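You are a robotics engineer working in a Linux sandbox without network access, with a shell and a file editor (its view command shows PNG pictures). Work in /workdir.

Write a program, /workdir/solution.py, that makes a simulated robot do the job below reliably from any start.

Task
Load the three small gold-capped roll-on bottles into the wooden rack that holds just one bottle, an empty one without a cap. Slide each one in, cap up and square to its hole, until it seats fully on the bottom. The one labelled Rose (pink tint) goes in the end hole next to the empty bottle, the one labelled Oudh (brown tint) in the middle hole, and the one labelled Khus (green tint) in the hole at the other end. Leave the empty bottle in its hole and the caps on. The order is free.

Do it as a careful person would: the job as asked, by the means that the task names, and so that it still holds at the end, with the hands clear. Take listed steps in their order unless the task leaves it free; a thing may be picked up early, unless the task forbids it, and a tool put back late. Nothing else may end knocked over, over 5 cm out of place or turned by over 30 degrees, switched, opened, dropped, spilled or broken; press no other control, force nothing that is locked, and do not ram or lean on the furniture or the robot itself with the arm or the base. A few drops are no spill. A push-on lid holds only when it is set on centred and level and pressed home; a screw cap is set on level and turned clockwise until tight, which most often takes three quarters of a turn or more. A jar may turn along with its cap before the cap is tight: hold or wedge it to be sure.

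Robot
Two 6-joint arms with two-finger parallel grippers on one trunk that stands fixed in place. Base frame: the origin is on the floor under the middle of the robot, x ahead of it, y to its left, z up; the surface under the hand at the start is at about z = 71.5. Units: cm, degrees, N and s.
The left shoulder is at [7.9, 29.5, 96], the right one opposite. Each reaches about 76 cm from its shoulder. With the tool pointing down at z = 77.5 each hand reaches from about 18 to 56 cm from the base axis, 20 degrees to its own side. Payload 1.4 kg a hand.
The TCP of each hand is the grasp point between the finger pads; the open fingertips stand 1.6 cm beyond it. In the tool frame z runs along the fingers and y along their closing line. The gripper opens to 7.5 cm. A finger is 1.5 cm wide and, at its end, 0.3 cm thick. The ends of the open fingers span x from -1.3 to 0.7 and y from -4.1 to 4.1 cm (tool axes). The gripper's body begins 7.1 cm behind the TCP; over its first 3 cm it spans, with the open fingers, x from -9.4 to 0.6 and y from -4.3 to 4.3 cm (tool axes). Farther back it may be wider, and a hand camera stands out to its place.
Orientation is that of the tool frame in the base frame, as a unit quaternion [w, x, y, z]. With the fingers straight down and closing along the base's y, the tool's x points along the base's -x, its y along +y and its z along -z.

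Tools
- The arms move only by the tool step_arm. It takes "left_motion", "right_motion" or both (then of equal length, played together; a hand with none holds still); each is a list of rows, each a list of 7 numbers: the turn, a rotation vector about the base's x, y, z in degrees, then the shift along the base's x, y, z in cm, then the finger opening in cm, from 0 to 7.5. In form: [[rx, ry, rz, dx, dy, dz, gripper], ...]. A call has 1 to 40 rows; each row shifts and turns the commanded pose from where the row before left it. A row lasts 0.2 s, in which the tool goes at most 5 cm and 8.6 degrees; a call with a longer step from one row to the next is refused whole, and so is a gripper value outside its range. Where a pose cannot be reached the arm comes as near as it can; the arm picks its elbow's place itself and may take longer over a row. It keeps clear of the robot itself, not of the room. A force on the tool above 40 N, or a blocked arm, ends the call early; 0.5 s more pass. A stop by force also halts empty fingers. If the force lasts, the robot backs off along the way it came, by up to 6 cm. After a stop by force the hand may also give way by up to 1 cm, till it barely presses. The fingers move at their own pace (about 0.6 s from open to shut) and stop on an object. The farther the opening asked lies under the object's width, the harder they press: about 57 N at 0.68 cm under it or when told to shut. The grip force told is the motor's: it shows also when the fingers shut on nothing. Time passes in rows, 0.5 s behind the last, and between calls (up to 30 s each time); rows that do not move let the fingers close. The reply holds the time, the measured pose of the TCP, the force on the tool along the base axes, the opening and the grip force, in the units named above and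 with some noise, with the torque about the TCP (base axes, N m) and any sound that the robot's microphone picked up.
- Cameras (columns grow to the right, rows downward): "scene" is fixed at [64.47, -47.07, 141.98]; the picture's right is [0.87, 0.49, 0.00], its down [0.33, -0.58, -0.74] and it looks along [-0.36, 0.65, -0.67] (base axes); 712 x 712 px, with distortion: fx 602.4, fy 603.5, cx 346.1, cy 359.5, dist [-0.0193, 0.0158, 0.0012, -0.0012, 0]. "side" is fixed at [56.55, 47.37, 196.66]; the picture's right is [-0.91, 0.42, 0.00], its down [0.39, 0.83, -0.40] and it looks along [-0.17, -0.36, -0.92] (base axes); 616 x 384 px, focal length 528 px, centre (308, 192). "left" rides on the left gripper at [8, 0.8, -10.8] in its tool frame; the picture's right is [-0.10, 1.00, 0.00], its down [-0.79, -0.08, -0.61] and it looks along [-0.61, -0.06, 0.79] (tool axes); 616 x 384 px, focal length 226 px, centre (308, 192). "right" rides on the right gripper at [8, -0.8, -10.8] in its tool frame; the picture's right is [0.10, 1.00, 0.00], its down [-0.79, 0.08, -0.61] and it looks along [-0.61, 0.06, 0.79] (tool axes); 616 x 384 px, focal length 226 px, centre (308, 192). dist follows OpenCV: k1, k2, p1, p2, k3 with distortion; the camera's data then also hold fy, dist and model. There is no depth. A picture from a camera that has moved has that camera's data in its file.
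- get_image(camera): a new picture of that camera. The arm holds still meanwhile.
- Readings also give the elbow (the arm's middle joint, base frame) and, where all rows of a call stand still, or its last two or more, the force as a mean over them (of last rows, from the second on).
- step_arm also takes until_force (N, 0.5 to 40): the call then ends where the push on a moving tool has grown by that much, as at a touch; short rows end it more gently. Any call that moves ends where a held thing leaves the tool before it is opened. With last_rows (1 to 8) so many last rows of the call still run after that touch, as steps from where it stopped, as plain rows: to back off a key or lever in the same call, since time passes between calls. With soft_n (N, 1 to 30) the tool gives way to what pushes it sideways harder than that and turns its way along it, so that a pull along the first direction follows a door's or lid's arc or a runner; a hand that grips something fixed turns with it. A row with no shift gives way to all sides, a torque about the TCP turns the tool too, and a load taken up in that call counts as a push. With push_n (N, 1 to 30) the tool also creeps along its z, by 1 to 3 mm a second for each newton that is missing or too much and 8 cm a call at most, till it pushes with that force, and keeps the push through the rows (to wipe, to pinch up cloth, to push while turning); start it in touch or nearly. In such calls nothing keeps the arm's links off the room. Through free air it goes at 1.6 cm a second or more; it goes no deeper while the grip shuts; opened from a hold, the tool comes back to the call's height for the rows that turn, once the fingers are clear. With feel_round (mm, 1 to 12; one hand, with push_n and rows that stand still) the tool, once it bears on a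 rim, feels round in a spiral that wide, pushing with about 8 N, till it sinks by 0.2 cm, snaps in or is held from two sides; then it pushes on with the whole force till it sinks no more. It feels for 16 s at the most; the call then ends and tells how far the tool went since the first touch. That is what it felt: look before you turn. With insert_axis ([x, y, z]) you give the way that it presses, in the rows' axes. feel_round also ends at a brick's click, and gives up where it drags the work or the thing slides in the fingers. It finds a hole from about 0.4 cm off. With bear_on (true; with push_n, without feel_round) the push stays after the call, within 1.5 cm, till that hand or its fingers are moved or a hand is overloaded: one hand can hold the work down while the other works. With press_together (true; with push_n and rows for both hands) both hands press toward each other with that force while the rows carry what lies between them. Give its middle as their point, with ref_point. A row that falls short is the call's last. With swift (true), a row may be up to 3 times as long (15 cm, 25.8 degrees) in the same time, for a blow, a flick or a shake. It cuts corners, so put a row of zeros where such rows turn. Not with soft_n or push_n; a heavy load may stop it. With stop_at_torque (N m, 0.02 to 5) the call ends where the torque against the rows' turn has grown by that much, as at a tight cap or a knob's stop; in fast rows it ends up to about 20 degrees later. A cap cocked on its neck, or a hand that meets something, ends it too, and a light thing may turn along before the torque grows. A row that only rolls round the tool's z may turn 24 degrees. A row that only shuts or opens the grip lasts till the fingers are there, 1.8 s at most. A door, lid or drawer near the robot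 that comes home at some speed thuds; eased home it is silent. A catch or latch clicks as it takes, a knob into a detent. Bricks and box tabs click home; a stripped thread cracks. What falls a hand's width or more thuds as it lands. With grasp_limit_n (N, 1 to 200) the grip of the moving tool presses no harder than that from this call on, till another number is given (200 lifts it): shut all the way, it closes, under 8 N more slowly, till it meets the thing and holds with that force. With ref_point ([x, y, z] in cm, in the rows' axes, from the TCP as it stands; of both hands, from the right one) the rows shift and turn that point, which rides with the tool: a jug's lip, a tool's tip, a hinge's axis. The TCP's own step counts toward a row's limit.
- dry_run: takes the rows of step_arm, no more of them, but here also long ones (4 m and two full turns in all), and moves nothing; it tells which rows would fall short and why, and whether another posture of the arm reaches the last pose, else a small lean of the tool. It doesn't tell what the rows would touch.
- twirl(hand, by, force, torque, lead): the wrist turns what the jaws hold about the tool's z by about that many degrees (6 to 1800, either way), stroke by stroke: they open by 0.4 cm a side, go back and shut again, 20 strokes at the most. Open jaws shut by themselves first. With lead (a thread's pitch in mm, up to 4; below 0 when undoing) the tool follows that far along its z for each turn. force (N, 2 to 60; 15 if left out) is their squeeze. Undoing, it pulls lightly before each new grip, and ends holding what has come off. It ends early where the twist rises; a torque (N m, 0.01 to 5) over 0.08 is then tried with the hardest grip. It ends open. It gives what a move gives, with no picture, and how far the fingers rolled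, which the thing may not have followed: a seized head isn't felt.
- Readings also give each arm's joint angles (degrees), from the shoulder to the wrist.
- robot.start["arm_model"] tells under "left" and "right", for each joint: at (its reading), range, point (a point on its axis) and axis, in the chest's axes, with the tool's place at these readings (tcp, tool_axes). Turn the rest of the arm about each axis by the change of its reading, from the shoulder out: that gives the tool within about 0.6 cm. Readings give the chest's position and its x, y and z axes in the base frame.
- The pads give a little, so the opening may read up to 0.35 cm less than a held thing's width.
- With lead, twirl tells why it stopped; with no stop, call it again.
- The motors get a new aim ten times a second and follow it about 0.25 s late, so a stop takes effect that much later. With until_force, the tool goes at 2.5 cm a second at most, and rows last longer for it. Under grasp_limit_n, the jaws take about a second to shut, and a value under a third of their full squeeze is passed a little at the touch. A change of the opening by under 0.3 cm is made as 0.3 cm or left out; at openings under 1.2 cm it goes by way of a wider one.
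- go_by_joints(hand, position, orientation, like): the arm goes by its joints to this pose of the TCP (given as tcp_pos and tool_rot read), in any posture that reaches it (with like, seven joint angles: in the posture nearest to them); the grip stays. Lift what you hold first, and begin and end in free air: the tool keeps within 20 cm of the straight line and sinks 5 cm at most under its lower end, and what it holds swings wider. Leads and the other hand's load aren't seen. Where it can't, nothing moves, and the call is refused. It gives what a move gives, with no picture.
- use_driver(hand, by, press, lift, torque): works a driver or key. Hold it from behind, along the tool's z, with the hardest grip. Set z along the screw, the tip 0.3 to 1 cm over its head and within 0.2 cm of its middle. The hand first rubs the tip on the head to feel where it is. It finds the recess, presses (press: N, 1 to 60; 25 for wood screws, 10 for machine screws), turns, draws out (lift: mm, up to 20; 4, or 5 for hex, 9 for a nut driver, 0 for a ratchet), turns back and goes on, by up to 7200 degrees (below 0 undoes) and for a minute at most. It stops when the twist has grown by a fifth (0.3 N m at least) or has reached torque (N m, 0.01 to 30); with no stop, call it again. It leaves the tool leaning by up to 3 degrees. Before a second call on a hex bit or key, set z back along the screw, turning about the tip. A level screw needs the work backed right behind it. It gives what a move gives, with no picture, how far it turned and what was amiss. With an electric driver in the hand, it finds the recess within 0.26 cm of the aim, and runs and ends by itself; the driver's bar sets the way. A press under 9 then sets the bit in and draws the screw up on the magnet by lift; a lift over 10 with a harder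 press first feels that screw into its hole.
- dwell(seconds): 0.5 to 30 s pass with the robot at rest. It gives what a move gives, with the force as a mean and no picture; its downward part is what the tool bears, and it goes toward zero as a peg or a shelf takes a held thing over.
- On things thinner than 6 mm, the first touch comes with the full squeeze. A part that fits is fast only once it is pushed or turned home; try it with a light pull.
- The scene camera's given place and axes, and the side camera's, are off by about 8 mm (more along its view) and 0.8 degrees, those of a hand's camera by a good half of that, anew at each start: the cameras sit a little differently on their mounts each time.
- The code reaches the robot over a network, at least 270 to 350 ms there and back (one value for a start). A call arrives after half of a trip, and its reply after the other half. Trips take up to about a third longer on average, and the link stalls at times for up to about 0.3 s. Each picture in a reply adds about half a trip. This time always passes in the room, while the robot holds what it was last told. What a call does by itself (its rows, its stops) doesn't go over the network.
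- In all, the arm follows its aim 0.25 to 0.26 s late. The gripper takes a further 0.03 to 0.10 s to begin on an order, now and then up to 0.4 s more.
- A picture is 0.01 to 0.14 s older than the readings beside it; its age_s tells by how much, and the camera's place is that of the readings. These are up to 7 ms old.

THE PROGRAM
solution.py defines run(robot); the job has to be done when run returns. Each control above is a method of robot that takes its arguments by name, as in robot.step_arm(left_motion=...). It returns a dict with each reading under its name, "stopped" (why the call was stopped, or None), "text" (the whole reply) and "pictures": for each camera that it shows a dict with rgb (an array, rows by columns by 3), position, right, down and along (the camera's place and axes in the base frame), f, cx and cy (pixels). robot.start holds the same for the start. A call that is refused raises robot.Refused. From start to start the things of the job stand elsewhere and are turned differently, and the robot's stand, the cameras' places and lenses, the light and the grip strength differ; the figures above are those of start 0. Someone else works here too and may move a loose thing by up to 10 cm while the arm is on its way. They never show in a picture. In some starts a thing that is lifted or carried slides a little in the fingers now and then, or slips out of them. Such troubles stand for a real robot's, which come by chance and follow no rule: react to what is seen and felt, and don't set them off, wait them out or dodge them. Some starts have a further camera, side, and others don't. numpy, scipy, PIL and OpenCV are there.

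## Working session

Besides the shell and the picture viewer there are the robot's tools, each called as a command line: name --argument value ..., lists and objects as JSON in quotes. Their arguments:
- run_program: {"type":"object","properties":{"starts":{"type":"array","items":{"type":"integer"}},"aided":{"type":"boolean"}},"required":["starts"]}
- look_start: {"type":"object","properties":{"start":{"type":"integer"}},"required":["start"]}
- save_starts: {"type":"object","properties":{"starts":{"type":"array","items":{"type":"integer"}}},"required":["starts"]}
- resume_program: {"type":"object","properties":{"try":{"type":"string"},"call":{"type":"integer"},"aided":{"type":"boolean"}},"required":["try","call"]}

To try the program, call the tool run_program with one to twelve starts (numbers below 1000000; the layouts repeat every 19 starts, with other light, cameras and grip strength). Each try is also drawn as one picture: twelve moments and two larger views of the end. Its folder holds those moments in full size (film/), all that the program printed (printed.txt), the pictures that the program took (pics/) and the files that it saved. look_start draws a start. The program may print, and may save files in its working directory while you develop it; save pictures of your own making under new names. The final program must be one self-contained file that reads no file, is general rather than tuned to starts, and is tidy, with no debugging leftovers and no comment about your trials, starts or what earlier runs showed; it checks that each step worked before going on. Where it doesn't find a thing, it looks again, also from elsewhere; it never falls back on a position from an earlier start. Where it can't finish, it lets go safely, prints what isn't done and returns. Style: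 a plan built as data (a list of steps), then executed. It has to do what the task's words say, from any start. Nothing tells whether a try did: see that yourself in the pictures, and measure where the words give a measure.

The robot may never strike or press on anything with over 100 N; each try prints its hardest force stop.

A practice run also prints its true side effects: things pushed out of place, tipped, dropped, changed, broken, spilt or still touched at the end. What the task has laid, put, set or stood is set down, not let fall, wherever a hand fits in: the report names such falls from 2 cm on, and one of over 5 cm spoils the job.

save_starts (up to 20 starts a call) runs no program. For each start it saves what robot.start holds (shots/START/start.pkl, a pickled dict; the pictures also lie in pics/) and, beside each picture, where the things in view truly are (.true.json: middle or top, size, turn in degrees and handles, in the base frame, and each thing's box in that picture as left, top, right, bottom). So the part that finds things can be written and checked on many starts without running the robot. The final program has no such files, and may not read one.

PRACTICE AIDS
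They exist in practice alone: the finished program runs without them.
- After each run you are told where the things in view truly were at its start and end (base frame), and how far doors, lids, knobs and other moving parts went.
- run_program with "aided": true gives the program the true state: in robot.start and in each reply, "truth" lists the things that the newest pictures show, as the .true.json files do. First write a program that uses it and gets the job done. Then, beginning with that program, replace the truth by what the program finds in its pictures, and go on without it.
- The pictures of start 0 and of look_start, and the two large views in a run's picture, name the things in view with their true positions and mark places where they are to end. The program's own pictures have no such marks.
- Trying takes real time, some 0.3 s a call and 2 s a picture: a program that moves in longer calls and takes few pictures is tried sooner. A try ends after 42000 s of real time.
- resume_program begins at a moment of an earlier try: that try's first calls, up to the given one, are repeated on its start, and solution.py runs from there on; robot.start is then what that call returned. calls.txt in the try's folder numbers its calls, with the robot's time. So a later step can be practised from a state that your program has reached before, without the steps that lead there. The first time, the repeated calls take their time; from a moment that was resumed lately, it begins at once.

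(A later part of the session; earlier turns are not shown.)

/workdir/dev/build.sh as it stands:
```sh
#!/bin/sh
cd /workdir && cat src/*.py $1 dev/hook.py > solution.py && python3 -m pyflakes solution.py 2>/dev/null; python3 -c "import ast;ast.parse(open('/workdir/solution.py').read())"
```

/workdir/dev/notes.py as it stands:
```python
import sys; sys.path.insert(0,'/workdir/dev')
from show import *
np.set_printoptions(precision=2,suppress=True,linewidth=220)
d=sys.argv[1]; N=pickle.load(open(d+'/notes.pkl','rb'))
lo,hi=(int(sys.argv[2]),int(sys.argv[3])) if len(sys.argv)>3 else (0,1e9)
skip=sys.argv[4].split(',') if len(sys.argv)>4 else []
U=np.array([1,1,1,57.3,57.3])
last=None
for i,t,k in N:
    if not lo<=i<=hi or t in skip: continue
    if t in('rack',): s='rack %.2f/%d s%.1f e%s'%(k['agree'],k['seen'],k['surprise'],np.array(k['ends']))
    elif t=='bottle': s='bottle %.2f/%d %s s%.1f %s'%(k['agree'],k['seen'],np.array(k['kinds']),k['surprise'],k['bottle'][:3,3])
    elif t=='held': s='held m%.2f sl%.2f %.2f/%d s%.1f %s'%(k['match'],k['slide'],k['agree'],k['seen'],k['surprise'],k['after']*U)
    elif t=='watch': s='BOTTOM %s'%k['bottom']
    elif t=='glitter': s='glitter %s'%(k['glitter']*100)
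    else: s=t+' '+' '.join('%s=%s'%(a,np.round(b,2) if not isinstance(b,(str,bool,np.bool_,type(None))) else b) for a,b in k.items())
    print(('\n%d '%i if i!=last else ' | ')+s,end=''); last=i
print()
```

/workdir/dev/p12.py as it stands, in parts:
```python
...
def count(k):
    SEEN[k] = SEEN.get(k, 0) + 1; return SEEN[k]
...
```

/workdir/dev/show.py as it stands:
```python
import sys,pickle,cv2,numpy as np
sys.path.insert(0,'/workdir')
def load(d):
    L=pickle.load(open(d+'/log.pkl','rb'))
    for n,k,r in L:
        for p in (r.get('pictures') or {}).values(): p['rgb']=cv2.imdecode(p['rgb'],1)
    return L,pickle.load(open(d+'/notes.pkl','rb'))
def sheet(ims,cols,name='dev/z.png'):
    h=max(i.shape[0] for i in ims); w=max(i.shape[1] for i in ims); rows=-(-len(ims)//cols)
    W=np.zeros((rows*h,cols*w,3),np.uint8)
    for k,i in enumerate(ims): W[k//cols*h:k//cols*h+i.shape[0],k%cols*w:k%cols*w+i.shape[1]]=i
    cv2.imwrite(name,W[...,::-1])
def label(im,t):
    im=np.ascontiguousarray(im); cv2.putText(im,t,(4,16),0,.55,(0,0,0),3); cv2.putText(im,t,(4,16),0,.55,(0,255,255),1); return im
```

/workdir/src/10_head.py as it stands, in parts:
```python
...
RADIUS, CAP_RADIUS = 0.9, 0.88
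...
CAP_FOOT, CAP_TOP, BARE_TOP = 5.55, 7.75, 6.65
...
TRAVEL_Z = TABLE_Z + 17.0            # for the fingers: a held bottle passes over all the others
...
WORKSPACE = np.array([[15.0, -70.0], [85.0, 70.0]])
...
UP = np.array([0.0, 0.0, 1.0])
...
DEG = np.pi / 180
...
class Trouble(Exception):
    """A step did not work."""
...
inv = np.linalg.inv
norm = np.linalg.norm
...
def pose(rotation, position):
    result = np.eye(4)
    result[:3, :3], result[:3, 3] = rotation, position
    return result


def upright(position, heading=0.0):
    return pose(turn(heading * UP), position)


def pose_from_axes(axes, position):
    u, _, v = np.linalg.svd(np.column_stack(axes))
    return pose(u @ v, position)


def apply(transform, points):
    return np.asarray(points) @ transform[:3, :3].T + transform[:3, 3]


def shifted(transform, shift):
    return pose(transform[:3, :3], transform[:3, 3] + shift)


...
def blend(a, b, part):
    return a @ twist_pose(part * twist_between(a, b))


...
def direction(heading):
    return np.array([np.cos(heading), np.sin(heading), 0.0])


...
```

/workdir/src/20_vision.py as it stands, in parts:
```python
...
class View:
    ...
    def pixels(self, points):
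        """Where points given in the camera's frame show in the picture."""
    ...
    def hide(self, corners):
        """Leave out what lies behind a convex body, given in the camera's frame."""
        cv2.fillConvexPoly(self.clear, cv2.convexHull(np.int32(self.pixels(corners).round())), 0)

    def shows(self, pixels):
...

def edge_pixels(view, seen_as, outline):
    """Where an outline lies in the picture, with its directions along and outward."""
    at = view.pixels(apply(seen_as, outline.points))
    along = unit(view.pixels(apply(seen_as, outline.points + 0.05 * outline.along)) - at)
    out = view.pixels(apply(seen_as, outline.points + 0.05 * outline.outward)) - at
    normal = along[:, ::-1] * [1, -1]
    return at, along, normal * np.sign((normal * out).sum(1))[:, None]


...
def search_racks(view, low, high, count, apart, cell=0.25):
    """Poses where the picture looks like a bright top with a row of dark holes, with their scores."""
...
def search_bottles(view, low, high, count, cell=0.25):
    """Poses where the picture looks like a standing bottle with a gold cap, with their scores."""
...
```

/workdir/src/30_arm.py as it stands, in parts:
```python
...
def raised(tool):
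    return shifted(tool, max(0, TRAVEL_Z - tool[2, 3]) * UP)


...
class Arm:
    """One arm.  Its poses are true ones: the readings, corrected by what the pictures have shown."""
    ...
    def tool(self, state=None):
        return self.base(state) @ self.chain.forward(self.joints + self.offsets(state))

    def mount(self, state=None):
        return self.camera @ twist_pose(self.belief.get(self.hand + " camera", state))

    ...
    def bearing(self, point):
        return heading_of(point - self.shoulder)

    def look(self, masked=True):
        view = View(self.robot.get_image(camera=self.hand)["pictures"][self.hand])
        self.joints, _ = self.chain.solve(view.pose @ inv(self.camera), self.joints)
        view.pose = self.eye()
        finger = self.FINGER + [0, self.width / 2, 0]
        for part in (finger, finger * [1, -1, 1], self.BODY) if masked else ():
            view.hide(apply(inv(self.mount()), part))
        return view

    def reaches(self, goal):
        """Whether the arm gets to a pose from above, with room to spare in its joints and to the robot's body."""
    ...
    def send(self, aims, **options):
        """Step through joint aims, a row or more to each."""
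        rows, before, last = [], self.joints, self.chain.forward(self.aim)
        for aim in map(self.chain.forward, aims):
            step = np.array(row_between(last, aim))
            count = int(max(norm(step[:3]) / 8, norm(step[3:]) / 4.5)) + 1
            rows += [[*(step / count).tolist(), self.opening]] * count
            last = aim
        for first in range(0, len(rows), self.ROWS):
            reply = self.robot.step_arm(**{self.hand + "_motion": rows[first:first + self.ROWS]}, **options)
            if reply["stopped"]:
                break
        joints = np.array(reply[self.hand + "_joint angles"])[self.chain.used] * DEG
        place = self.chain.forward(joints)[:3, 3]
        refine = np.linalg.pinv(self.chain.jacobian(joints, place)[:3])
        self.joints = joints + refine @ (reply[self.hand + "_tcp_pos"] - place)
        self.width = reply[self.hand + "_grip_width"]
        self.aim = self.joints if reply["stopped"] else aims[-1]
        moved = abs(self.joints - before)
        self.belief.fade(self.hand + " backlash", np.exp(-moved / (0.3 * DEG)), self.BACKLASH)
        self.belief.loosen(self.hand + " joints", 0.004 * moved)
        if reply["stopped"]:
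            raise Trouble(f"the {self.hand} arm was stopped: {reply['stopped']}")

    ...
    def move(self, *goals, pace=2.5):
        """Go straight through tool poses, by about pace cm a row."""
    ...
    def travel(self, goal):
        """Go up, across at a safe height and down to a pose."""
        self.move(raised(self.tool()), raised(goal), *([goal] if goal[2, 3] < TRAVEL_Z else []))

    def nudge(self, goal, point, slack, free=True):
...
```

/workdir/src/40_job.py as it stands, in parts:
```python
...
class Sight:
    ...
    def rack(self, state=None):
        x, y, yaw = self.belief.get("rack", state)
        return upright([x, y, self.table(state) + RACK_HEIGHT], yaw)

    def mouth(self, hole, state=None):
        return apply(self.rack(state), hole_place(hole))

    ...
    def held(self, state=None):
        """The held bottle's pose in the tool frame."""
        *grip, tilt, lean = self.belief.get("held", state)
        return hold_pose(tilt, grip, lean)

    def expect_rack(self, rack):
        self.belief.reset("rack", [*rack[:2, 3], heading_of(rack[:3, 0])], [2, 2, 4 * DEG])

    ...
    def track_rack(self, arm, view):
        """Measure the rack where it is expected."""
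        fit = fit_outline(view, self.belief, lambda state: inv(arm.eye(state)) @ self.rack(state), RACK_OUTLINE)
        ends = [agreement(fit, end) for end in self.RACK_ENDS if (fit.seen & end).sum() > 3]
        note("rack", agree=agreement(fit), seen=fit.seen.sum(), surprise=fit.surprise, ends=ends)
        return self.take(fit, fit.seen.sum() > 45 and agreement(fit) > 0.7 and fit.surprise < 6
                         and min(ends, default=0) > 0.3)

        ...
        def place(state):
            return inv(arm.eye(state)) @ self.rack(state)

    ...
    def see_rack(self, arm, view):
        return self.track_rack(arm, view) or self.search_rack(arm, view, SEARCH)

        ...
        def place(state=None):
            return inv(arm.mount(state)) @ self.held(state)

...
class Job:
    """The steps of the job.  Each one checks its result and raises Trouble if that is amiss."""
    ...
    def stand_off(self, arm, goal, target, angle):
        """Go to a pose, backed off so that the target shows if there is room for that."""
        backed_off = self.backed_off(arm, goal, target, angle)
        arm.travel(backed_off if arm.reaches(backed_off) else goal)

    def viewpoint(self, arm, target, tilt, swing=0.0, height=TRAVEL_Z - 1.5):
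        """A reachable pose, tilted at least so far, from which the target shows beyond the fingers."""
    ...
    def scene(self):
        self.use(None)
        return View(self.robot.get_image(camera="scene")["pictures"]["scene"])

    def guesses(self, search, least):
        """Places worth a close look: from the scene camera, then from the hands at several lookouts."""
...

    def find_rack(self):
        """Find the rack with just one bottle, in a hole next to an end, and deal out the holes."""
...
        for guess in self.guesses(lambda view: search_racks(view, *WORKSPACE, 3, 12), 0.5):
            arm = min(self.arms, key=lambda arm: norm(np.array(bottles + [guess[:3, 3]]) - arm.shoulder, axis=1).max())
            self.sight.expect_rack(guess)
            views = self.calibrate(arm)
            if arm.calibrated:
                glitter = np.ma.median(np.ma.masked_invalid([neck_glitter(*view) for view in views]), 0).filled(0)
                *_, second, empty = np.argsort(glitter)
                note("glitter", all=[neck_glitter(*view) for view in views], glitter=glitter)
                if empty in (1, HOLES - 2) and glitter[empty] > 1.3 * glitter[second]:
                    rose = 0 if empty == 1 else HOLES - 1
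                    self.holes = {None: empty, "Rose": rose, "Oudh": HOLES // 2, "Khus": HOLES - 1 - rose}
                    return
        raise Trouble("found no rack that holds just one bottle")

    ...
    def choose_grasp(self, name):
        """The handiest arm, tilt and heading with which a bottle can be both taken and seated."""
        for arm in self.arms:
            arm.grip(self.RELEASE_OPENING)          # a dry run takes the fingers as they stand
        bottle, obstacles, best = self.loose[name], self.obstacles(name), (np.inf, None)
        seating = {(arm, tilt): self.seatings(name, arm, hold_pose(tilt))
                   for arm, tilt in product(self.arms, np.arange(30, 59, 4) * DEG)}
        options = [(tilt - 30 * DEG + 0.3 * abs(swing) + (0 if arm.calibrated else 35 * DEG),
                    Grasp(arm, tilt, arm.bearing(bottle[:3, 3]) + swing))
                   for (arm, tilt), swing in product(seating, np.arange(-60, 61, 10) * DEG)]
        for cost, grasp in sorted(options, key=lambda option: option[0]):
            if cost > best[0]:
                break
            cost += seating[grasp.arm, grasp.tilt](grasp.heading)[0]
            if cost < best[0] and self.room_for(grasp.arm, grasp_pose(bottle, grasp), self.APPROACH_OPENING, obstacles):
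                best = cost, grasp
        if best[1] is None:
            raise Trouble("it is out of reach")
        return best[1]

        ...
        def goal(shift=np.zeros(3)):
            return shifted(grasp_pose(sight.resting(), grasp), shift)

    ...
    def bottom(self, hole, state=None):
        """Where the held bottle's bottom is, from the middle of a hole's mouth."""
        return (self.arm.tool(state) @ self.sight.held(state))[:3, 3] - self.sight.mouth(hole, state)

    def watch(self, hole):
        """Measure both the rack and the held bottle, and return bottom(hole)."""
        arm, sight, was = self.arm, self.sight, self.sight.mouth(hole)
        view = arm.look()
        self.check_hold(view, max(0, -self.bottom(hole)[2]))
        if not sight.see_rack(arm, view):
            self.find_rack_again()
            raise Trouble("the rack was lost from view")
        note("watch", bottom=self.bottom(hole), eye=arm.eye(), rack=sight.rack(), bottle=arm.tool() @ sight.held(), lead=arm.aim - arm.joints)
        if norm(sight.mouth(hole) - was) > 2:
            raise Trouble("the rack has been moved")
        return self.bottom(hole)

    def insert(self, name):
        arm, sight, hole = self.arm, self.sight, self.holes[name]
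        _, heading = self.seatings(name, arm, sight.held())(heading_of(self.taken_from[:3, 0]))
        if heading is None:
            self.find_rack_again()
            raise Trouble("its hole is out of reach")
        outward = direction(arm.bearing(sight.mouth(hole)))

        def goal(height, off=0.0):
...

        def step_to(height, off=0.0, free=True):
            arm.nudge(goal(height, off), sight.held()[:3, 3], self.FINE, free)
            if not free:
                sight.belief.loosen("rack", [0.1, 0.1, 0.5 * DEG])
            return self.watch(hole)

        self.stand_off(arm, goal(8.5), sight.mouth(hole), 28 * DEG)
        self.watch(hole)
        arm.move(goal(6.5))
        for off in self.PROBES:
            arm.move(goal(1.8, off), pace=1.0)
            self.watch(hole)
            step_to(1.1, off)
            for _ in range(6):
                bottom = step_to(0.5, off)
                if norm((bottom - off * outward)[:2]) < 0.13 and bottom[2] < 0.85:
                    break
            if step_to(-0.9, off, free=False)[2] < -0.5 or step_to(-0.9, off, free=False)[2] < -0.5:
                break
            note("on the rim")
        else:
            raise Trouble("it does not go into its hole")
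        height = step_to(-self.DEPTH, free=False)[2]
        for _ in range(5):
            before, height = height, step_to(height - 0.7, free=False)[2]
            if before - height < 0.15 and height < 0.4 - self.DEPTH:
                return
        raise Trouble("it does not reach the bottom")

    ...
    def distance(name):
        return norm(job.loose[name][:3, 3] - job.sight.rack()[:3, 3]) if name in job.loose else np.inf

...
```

```bash
cd /workdir && python3 - <<'E'
def edit(p,pairs):
    s=open(p).read()
    for a,b in pairs:
        assert s.count(a)==1,(s.count(a),a)
        s=s.replace(a,b)
    open(p,'w').write(s)
edit('src/30_arm.py',[
('''            if reply["stopped"]:
                break
''','''            halt = reply["stopped"] or ("out of reach" in reply["text"] and "a row fell short")
            if halt:
                break
'''),
('self.aim = self.joints if reply["stopped"] else aims[-1]','self.aim = self.joints if halt else aims[-1]'),
('''        if reply["stopped"]:
            raise Trouble(f"the {self.hand} arm was stopped: {reply['stopped']}")
''','''        if halt:
            raise Trouble(f"the {self.hand} arm halted: {halt}")
'''),
('''    def look(self''','''    def distance(self, point):
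        return norm((point - self.shoulder)[:2])

    def look(self'''),
('''        """Go up, across at a safe height and down to a pose."""
        self.move(raised(self.tool()), raised(goal), *([goal] if goal[2, 3] < TRAVEL_Z else []))
''','''        """Go up, round the shoulder at a safe height and down to a pose."""
        start, end = raised(self.tool()), raised(goal)
        via = blend(start, end, 0.5)
        lacking = min(self.distance(start[:3, 3]), self.distance(end[:3, 3])) - self.distance(via[:3, 3])
        detour = [shifted(via, lacking * direction(self.bearing(via[:3, 3])))] if lacking > 2 else []
        self.move(start, *detour, end, *([goal] if goal[2, 3] < TRAVEL_Z else []))
'''),
])
edit('src/40_job.py',[
("min(ends, default=0) > 0.3","min(ends, default=1) > 0.3"),
('''        bottles = [place[:3, 3] for _, place in search_bottles(self.scene(), *WORKSPACE, 2)]
        for guess in self.guesses(lambda view: search_racks(view, *WORKSPACE, 3, 12), 0.5):
            arm = min(self.arms, key=lambda arm: norm(np.array(bottles + [guess[:3, 3]]) - arm.shoulder, axis=1).max())
            self.sight.expect_rack(guess)
''','''        bottles = [place[:3, 3] for _, place in search_bottles(self.scene(), *WORKSPACE, 2)]
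        for guess in self.guesses(lambda view: search_racks(view, *WORKSPACE, 3, 12), 0.5):
            arm = self.handier_arm(guess, bottles)
            self.sight.expect_rack(guess)
'''),
('''    def find_rack(self):''','''    def handier_arm(self, rack, bottles):
        """The arm that has everything near and faces the rack's long side rather than its end."""
        def awkwardness(arm):
            end_on = abs(direction(arm.bearing(rack[:3, 3])) @ rack[:3, 0])
            return max(map(arm.distance, [rack[:3, 3], *bottles])) + 30 * end_on

        return min(self.arms, key=awkwardness)

    def find_rack(self):'''),
("(0 if arm.calibrated else 35 * DEG)","(0 if arm.calibrated else 60 * DEG)"),
('''        outward = direction(arm.bearing(sight.mouth(hole)))
''','''        outward = direction(arm.bearing(sight.mouth(hole)))
        stride = np.clip(arm.distance(sight.mouth(hole)) / 35, 0.5, 1.3)    # near its shoulder the arm is stiff
'''),
('''        self.stand_off(arm, goal(8.5)''','''        def enters(height, off):
            for _ in range(round(2.6 / stride)):
                height = step_to(max(height - stride, -0.9), off, free=False)[2]
                if height < -0.5:
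                    return True
            return False

        self.stand_off(arm, goal(8.5)'''),
('''            if step_to(-0.9, off, free=False)[2] < -0.5 or step_to(-0.9, off, free=False)[2] < -0.5:
''','''            if enters(bottom[2], off):
'''),
("step_to(height - 0.7, free=False)","step_to(height - min(stride, 0.7), free=False)"),
])
E
cat > dev/p13.py <<'E'


# dev: force the right arm
Job.handier_arm = lambda self, rack, bottles: self.arms[1]
E
dev/build.sh dev/p13.py && grep -n "def insert" -A52 src/40_job.py
```

```text
491:    def insert(self, name):
492-        arm, sight, hole = self.arm, self.sight, self.holes[name]
493-        _, heading = self.seatings(name, arm, sight.held())(heading_of(self.taken_from[:3, 0]))
494-        if heading is None:
495-            self.find_rack_again()
496-            raise Trouble("its hole is out of reach")
497-        outward = direction(arm.bearing(sight.mouth(hole)))
498-        stride = np.clip(arm.distance(sight.mouth(hole)) / 35, 0.5, 1.3)    # near its shoulder the arm is stiff
499-
500-        def goal(height, off=0.0):
501-            return upright(sight.mouth(hole) + height * UP + off * outward, heading) @ inv(sight.held())
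502-
503-        def step_to(height, off=0.0, free=True):
504-            arm.nudge(goal(height, off), sight.held()[:3, 3], self.FINE, free)
505-            if not free:
506-                sight.belief.loosen("rack", [0.1, 0.1, 0.5 * DEG])
507-            return self.watch(hole)
508-
509-        def enters(height, off):
510-            for _ in range(round(2.6 / stride)):
511-                height = step_to(max(height - stride, -0.9), off, free=False)[2]
512-                if height < -0.5:
513-                    return True
514-            return False
515-
516-        self.stand_off(arm, goal(8.5), sight.mouth(hole), 28 * DEG)
517-        self.watch(hole)
518-        arm.move(goal(6.5))
519-        for off in self.PROBES:
520-            arm.move(goal(1.8, off), pace=1.0)
521-            self.watch(hole)
522-            step_to(1.1, off)
523-            for _ in range(6):
524-                bottom = step_to(0.5, off)
525-                if norm((bottom - off * outward)[:2]) < 0.13 and bottom[2] < 0.85:
526-                    break
527-            if enters(bottom[2], off):
528-                break
529-            note("on the rim")
530-        else:
531-            raise Trouble("it does not go into its hole")
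532-        height = step_to(-self.DEPTH, free=False)[2]
533-        for _ in range(5):
534-            before, height = height, step_to(height - min(stride, 0.7), free=False)[2]
535-            if before - height < 0.15 and height < 0.4 - self.DEPTH:
536-                return
537-        raise Trouble("it does not reach the bottom")
538-
539-    def let_go(self):
540-        self.arm.relax()
541-        self.arm.grip(self.RELEASE_OPENING)
542-        self.holding = None
543-        self.arm.move(shifted(self.arm.tool(), 4 * UP), pace=0.8)
```

run_program --starts '[99,96,98,100]'

```text
start 99: the program ran to its end; ended at 603 s after 612 calls; force stops 0; side effects: none; picture: runs/018_start99/film.png
truly, at the start (base frame, cm): labelled roll-on bottle middle [55.2, 8.5, 74.8], turned -135.0 degrees; first sales rack hole top [34.1, -12.6, 72.3], turned -135.0 degrees; labelled roll-on bottle middle [46.0, 3.5, 74.8], turned -135.0 degrees; third sales rack hole top [29.0, -17.7, 72.3], turned -135.0 degrees; labelled roll-on bottle middle [41.0, -5.7, 74.8], turned -135.0 degrees; fifth sales rack hole top [23.9, -22.8, 72.3], turned -135.0 degrees; roll-on bottle middle [31.5, -15.1, 75.6], turned -135.0 degrees; felt pen middle [47.7, -25.0, 71.9], turned -37.0 degrees; syringe plunger middle [52.1, -30.4, 72.4], slid to -0.0 (shut 0.0, open 5.8); syringe middle [53.5, -29.3, 72.4], turned -141.0 degrees; sales rack middle [29.0, -17.7, 73.0], turned -135.0 degrees; gold cap middle [41.0, -5.7, 78.1], turned -135.0 degrees; roll-on bottle middle [55.7, -52.4, 87.8], turned -115.0 degrees; tester card middle [26.9, -46.7, 71.5], turned -131.0 degrees; roller plug middle [57.0, -14.5, 72.5], turned 62.0 degrees; black screw cap middle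 [60.0, -52.0, 85.8], turned -135.0 degrees
truly, at the end (base frame, cm): labelled roll-on bottle middle [55.6, 8.4, 74.8], turned -142.0 degrees; first sales rack hole top [34.0, -12.7, 72.3], turned -135.0 degrees; labelled roll-on bottle middle [46.2, 3.8, 74.8], turned -141.0 degrees; third sales rack hole top [28.9, -17.8, 72.3], turned -135.0 degrees; labelled roll-on bottle middle [23.6, -22.8, 75.6], turned -129.0 degrees; fifth sales rack hole top [23.8, -22.9, 72.3], turned -135.0 degrees; roll-on bottle middle [31.4, -15.2, 75.6], turned -135.0 degrees; tester card middle [26.9, -46.7, 71.5], turned -131.0 degrees; tester card middle [20.5, -54.4, 71.5], turned -140.0 degrees; gold cap middle [23.6, -22.8, 78.9], turned -129.0 degrees; small glass beaker middle [11.3, -65.1, 74.4], turned -135.0 degrees; small steel funnel middle [21.6, -68.9, 73.5], turned -135.0 degrees; roll-on bottle middle [55.7, -52.4, 87.8], turned -115.0 degrees; atomiser button middle [24.7, -79.9, 81.3], slid to -0.0 (shut 0.0, open 0.6); sales rack middle [28.9, -17.8, 73.0], turned -135.0 degrees; black screw cap middle [60.0, -52.0, 85.8], turned -135.0 degrees
truly, parts that move: syringe plunger slides from 0 (shut) to 58 (open) mm: -0 at the start, -0 to -0 on the way, -0 at the end; atomiser button slides from 0 (shut) to 6 (open) mm: -0 at the start, -0 to -0 on the way, -0 at the end
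Khus: right hand, tilt 30, heading 63
Oudh: right hand, tilt 30, heading 39
load Oudh: the rack was lost from view
load Oudh: the rack was lost from view
load Oudh: the rack was lost from view
load Oudh: the rack was lost from view
Rose: right hand, tilt 46, heading 7
load Rose: the rack was lost from view
load Rose: the rack was lost from view
load Rose: the rack was lost from view
load Rose: the rack was lost from view
check the rack: Oudh and Rose not seen standing in the rack
Oudh: right hand, tilt 30, heading 39
load Oudh: the rack was lost from view
load Oudh: the rack was lost from view
load Oudh: the rack was lost from view
load Oudh: the rack was lost from view
Rose: right hand, tilt 38, heading 37
load Rose: the rack was lost from view
load Rose: the rack was lost from view
load Rose: the rack was lost from view
load Rose: the rack was lost from view
check the rack: Oudh and Rose not seen standing in the rack
Not loaded: Rose, Oudh

start 96: the program ran to its end; ended at 368 s after 254 calls; force stops 0; side effects: none; picture: runs/018_start96/film.png
truly, at the start (base frame, cm): labelled roll-on bottle middle [65.8, 4.9, 74.8], turned -135.0 degrees; first sales rack hole top [44.7, -16.1, 72.3], turned -135.0 degrees; labelled roll-on bottle middle [56.6, 0.0, 74.8], turned -135.0 degrees; third sales rack hole top [39.6, -21.2, 72.3], turned -135.0 degrees; labelled roll-on bottle middle [51.6, -9.2, 74.8], turned -135.0 degrees; fifth sales rack hole top [34.5, -26.3, 72.3], turned -135.0 degrees; roll-on bottle middle [42.1, -18.7, 75.6], turned -135.0 degrees; sales rack middle [39.6, -21.2, 73.0], turned -135.0 degrees; gold cap middle [51.6, -9.2, 78.1], turned -135.0 degrees; felt pen middle [58.4, -28.5, 71.9], turned -37.0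 degrees; tester card middle [37.5, -50.2, 71.5], turned -131.0 degrees; gold cap middle [56.6, 0.0, 78.1], turned -135.0 degrees; syringe plunger middle [62.7, -33.9, 72.4], slid to -0.0 (shut 0.0, open 5.8); syringe middle [64.2, -32.8, 72.4], turned -141.0 degrees
truly, at the end (base frame, cm): labelled roll-on bottle middle [66.2, 5.0, 74.8], turned -124.0 degrees; first sales rack hole top [44.6, -16.2, 72.3], turned -135.0 degrees; labelled roll-on bottle middle [39.6, -21.3, 75.6], turned -132.0 degrees; third sales rack hole top [39.5, -21.3, 72.3], turned -135.0 degrees; labelled roll-on bottle middle [34.3, -26.3, 75.6], turned -134.0 degrees; fifth sales rack hole top [34.4, -26.3, 72.3], turned -135.0 degrees; roll-on bottle middle [42.1, -18.7, 75.6], turned -135.0 degrees; tester card middle [31.1, -58.0, 71.5], turned -140.0 degrees; gold cap middle [34.3, -26.3, 78.9], turned -134.0 degrees; tester card middle [37.5, -50.2, 71.5], turned -131.0 degrees; small glass beaker middle [21.9, -68.6, 74.4], turned -135.0 degrees; gold cap middle [39.6, -21.3, 78.9], turned -132.0 degrees; small steel funnel middle [32.2, -72.5, 73.5], turned -135.0 degrees; sponge middle [15.2, -78.1, 72.8]; sales rack middle [39.5, -21.3, 73.0], turned -135.0 degrees; atomiser button middle [35.4, -83.4, 81.3], slid to -0.0 (shut 0.0, open 0.6)
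truly, parts that move: syringe plunger slides from 0 (shut) to 58 (open) mm: -0 at the start, -0 to -0 on the way, -0 at the end; atomiser button slides from 0 (shut) to 6 (open) mm: -0 at the start, -0 to -0 on the way, -0 at the end
Khus: right hand, tilt 30, heading 15
Oudh: right hand, tilt 34, heading 21
Rose: right hand, tilt 58, heading 21
load Rose: the rack was lost from view
load Rose: the rack was lost from view
load Rose: the rack was lost from view
load Rose: the rack was lost from view
check the rack: Rose not seen standing in the rack
Rose: right hand, tilt 58, heading 21
load Rose: the rack was lost from view
load Rose: the rack was lost from view
load Rose: the rack was lost from view
load Rose: the rack was lost from view
check the rack: Rose not seen standing in the rack
Not loaded: Rose

start 98: the program ran to its end; ended at 665 s after 571 calls; force stops 0; side effects: none; picture: runs/018_start98/film.png
truly, at the start (base frame, cm): labelled roll-on bottle middle [62.2, 8.5, 74.8], turned -135.0 degrees; first sales rack hole top [41.2, -12.6, 72.3], turned -135.0 degrees; labelled roll-on bottle middle [53.0, 3.5, 74.8], turned -135.0 degrees; third sales rack hole top [36.1, -17.7, 72.3], turned -135.0 degrees; labelled roll-on bottle middle [48.1, -5.7, 74.8], turned -135.0 degrees; fifth sales rack hole top [31.0, -22.8, 72.3], turned -135.0 degrees; roll-on bottle middle [38.6, -15.1, 75.6], turned -135.0 degrees; sales rack middle [36.1, -17.7, 73.0], turned -135.0 degrees; gold cap middle [48.1, -5.7, 78.1], turned -135.0 degrees; tester card middle [33.9, -46.7, 71.5], turned -131.0 degrees; felt pen middle [54.8, -25.0, 71.9], turned -37.0 degrees; syringe plunger middle [59.2, -30.4, 72.4], slid to -0.0 (shut 0.0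, open 5.8); syringe middle [60.6, -29.3, 72.4], turned -141.0 degrees; tester card middle [27.6, -54.4, 71.5], turned -140.0 degrees; gold cap middle [53.0, 3.5, 78.1], turned -135.0 degrees; roll-on bottle middle [62.7, -52.4, 87.8], turned -115.0 degrees
truly, at the end (base frame, cm): labelled roll-on bottle middle [62.5, 9.1, 74.8], turned -135.0 degrees; first sales rack hole top [41.0, -12.7, 72.3], turned -136.0 degrees; labelled roll-on bottle middle [36.0, -17.7, 75.6], turned -139.0 degrees; third sales rack hole top [35.9, -17.8, 72.3], turned -136.0 degrees; labelled roll-on bottle middle [48.4, -5.8, 74.8], turned -140.0 degrees; fifth sales rack hole top [30.7, -22.8, 72.3], turned -136.0 degrees; roll-on bottle middle [38.5, -15.2, 75.6], turned -136.0 degrees; tester card middle [27.6, -54.4, 71.5], turned -140.0 degrees; tester card middle [33.9, -46.7, 71.5], turned -131.0 degrees; small glass beaker middle [18.4, -65.1, 74.4], turned -135.0 degrees; small steel funnel middle [28.6, -68.9, 73.5], turned -135.0 degrees; gold cap middle [36.0, -17.7, 78.9], turned -139.0 degrees; atomiser button middle [31.8, -79.9, 81.3], slid to -0.0 (shut 0.0, open 0.6); roll-on bottle middle [62.7, -52.4, 87.8], turned -115.0 degrees; sponge middle [11.7, -74.6, 72.8]; sales rack middle [35.9, -17.8, 73.0], turned -136.0 degrees
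truly, parts that move: syringe plunger slides from 0 (shut) to 58 (open) mm: -0 at the start, -0 to -0 on the way, -0 at the end; atomiser button slides from 0 (shut) to 6 (open) mm: -0 at the start, -0 to -0 on the way, -0 at the end
Khus: right hand, tilt 30, heading 30
load Khus: the rack was lost from view
load Khus: the rack was lost from view
load Khus: the rack was lost from view
load Khus: the rack was lost from view
Oudh: right hand, tilt 30, heading 25
Rose: right hand, tilt 50, heading 34
load Rose: the rack was lost from view
load Rose: the rack was lost from view
load Rose: the rack was lost from view
load Rose: the rack was lost from view
check the rack: Khus and Rose not seen standing in the rack
Khus: right hand, tilt 30, heading 30
load Khus: the rack was lost from view
load Khus: the rack was lost from view
load Khus: the rack was lost from view
load Khus: the rack was lost from view
Rose: right hand, tilt 50, heading 24
load Rose: the rack was lost from view
load Rose: the rack was lost from view
load Rose: the rack was lost from view
load Rose: the rack was lost from view
check the rack: Khus and Rose not seen standing in the rack
Not loaded: Rose, Khus

start 100: the program ran to its end; ended at 401 s after 332 calls; force stops 0; side effects: none; picture: runs/018_start100/film.png
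truly, at the start (base frame, cm): labelled roll-on bottle middle [62.2, 15.6, 74.8], turned -135.0 degrees; first sales rack hole top [41.2, -5.5, 72.3], turned -135.0 degrees; labelled roll-on bottle middle [53.0, 10.6, 74.8], turned -135.0 degrees; third sales rack hole top [36.1, -10.6, 72.3], turned -135.0 degrees; labelled roll-on bottle middle [48.1, 1.4, 74.8], turned -135.0 degrees; fifth sales rack hole top [31.0, -15.7, 72.3], turned -135.0 degrees; roll-on bottle middle [38.6, -8.1, 75.6], turned -135.0 degrees; sales rack middle [36.1, -10.6, 73.0], turned -135.0 degrees; gold cap middle [53.0, 10.6, 78.1], turned -135.0 degrees; gold cap middle [48.1, 1.4, 78.1], turned -135.0 degrees; felt pen middle [54.8, -17.9, 71.9], turned -37.0 degrees; tester card middle [33.9, -39.6, 71.5], turned -131.0 degrees; gold cap middle [62.2, 15.6, 78.1], turned -135.0 degrees; syringe plunger middle [59.2, -23.3, 72.4], slid to -0.0 (shut 0.0, open 5.8); syringe middle [60.6, -22.2, 72.4], turned -141.0 degrees; roller plug middle [64.0, -7.4, 72.5], turned 62.0 degrees
truly, at the end (base frame, cm): labelled roll-on bottle middle [41.4, -5.6, 75.6], turned -134.0 degrees; first sales rack hole top [41.3, -5.5, 72.3], turned -135.0 degrees; labelled roll-on bottle middle [36.3, -10.5, 75.6], turned -133.0 degrees; third sales rack hole top [36.2, -10.6, 72.3], turned -135.0 degrees; labelled roll-on bottle middle [31.1, -15.9, 75.6], turned -135.0 degrees; fifth sales rack hole top [31.1, -15.7, 72.3], turned -135.0 degrees; roll-on bottle middle [38.8, -8.1, 75.6], turned -135.0 degrees; small glass beaker middle [18.4, -58.0, 74.4], turned -135.0 degrees; tester card middle [27.6, -47.4, 71.5], turned -140.0 degrees; small steel funnel middle [28.6, -61.9, 73.5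], turned -135.0 degrees; tester card middle [33.9, -39.6, 71.5], turned -131.0 degrees; atomiser button middle [31.8, -72.8, 81.3], slid to -0.0 (shut 0.0, open 0.6); sponge middle [11.7, -67.5, 72.8]; rose water atomiser middle [31.8, -72.8, 75.8], turned -135.0 degrees; gold cap middle [31.1, -15.9, 78.9], turned -135.0 degrees; roll-on bottle middle [62.7, -45.3, 87.8], turned -115.0 degrees
truly, parts that move: syringe plunger slides from 0 (shut) to 58 (open) mm: -0 at the start, -0 to -0 on the way, -0 at the end; atomiser button slides from 0 (shut) to 6 (open) mm: -0 at the start, -0 to -0 on the way, -0 at the end
Khus: right hand, tilt 30, heading 37
load Khus: the rack was lost from view
load Khus: the rack was lost from view
load Khus: the rack was lost from view
load Khus: the rack was lost from view
Oudh: right hand, tilt 38, heading 31
Rose: left hand, tilt 30, heading -23
check the rack: Khus not seen standing in the rack
Khus: left hand, tilt 30, heading -44
All three bottles are seated.
```

```bash
cd /workdir && for s in 99 96 98 100; do echo == $s; python3 dev/notes.py runs/018_start$s 0 700 | grep -B1 "lost from view" | grep -v "lost from view" | grep -v "^--" | sed -E 's/ held .* \| rack/ rack/; s/slid match[^|]*\|//' | cut -c1-150 | awk 'NR%4==1'; done
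```

```text
== 99
211 rack 0.68/163 s1.7 e[0.5] | search rack agree=[0.42 0.39 0.36] seen=[168 160 199] surprise=2.01
322 rack 1.00/6 s1.6 e[] | search rack agree=[0.21 0.27 0.25] seen=[126  88 162] surprise=2.74
458 rack 0.65/165 s1.5 e[0.5] | search rack agree=[0.37 0.4  0.34] seen=[195 165 201] surprise=2.37
555 rack 0.67/91 s1.7 e[0.5] | search rack agree=[0.4  0.46 0.31] seen=[203 167 206] surprise=2.1
== 96
130 rack 0.00/0 s0.0 e[] | search rack agree=[0.23 0.2  0.25] seen=[157 108 193] surprise=1.99
197 rack 0.00/0 s0.0 e[] | search rack agree=[0.3  0.26 0.27] seen=[159 110 197] surprise=2.23
== 98
115 rack 0.58/148 s1.9 e[1.] | search rack agree=[0.17 0.12 0.2 ] seen=[220 220 220] surprise=5.42
294 rack 0.68/81 s2.0 e[0.5] | search rack agree=[0.4  0.31 0.3 ] seen=[193 157 220] surprise=2.48
432 rack 0.70/170 s2.4 e[1.] | search rack agree=[0.2  0.26 0.21] seen=[198 193 182] surprise=2.2
515 rack 0.67/82 s1.8 e[0.67] | search rack agree=[0.43 0.42 0.26] seen=[194 157 220] surprise=2.48
== 100
85 rack 0.68/141 s1.6 e[1.] | search rack agree=[0.49 0.51 0.51] seen=[156 136 172] surprise=2.37
```

```bash
cd /workdir && cat > dev/a42.py <<'E'
import sys; sys.path.insert(0,'dev')
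from show import *
ims=[]
for a in sys.argv[1:]:
    d,ii=a.split(':'); L,N=load('runs/'+d)
    for i in map(int,ii.split(',')):
        for c,p in L[i][2]['pictures'].items(): ims.append(label(p['rgb'],'%s %d'%(d,i)))
sheet(ims,3 if len(ims)>4 else 2)
E
python3 dev/a42.py 018_start99:211,322,555 018_start96:130 018_start98:115 018_start100:85
```

```text
(no output)
```

View /workdir/dev/z.png

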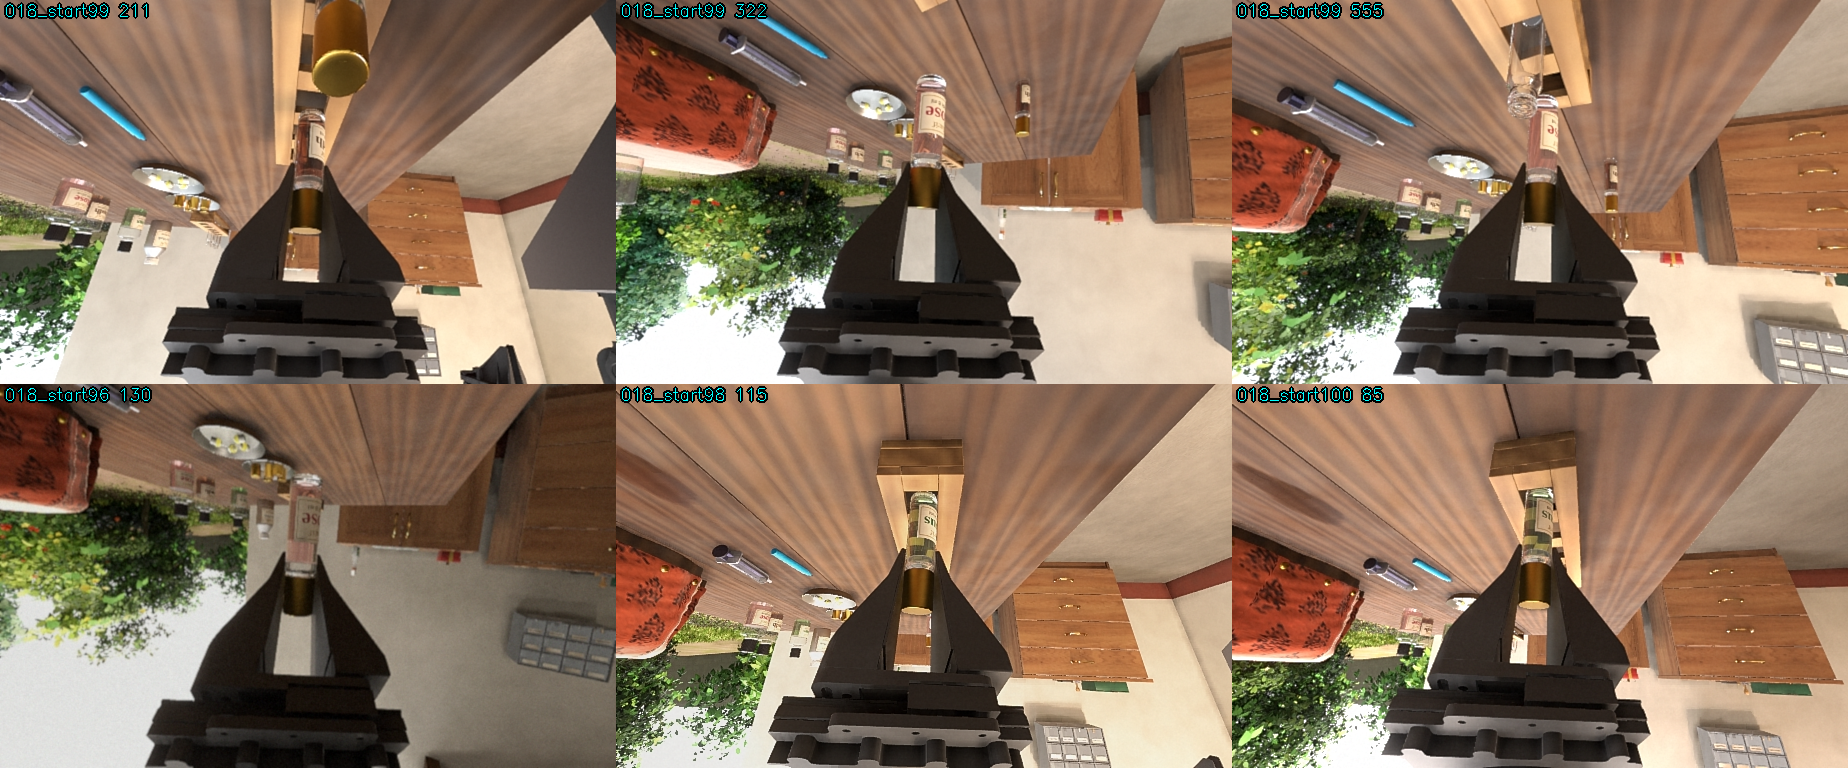

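```bash
cd /workdir && python3 - <<'E'
def edit(p,pairs):
    s=open(p).read()
    for a,b in pairs:
        assert s.count(a)==1,(s.count(a),a)
        s=s.replace(a,b)
    open(p,'w').write(s)
edit('src/20_vision.py',[
('''def edge_pixels(''','''def bottle_hull(low, high):
    """Points round a bottle between two heights, in a frame at the middle of its bottom."""
    return np.array([RADIUS * direction(angle) + z * UP for angle in np.arange(8) * 45 * DEG for z in (low, high)])


def edge_pixels('''),
('''        cv2.fillConvexPoly(self.clear, cv2.convexHull(np.int32(self.pixels(corners).round())), 0)
''','''        if corners[:, 2].min() > 0.5:
            cv2.fillConvexPoly(self.clear, cv2.convexHull(np.int32(self.pixels(corners).round())), 0)
'''),
])
edit('src/40_job.py',[
('''        """Go to a pose, backed off so that the target shows if there is room for that."""
        backed_off = self.backed_off(arm, goal, target, angle)
        arm.travel(backed_off if arm.reaches(backed_off) else goal)
''','''        """Go to where the target shows on the way to a pose: backed off from it, or else higher up."""
        place = self.backed_off(arm, goal, target, angle)
        if not arm.reaches(place):
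            place = self.viewpoint(arm, target, 24, height=TRAVEL_Z)
        arm.travel(goal if place is None else place)
'''),
('''        if not sight.see_rack(arm, view):
''','''        self.hide_bottles(view)
        if not sight.see_rack(arm, view):
'''),
('''    def watch(self, hole):''','''    def hide_bottles(self, view):
        """Leave out of a view what the held bottle and those in the rack cover."""
        view.hide(apply(inv(self.arm.mount()) @ self.sight.held(), bottle_hull(0, CAP_TOP)))
        for name in (None, *self.loaded):
            standing = upright(self.sight.mouth(self.holes[name]) - self.DEPTH * UP)
            view.hide(apply(inv(view.pose) @ standing, bottle_hull(self.DEPTH, CAP_TOP if name else BARE_TOP)))

    def watch(self, hole):'''),
])
E
python3 - <<'E'
import numpy as np, sys
sys.path.insert(0,'/workdir')
exec(open('/workdir/src/10_head.py').read()+open('/workdir/src/20_vision.py').read()+open('/workdir/src/30_arm.py').read())
cam=pose_from_axes([[-0.10,1,0],[-0.79,-0.08,-0.61],[-0.61,-0.06,0.79]],[8,0.8,-10.8])
for w in (0,7.5):
    f=Arm.FINGER+[0,w/2,0]
    print([round(apply(inv(cam),p)[:,2].min(),2) for p in (f,f*[1,-1,1],Arm.BODY)])
E
cd /workdir; dev/build.sh dev/p13.py
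```

```text
[np.float64(8.48), np.float64(8.62), np.float64(4.64)]
[np.float64(8.26), np.float64(8.84), np.float64(4.64)]
```

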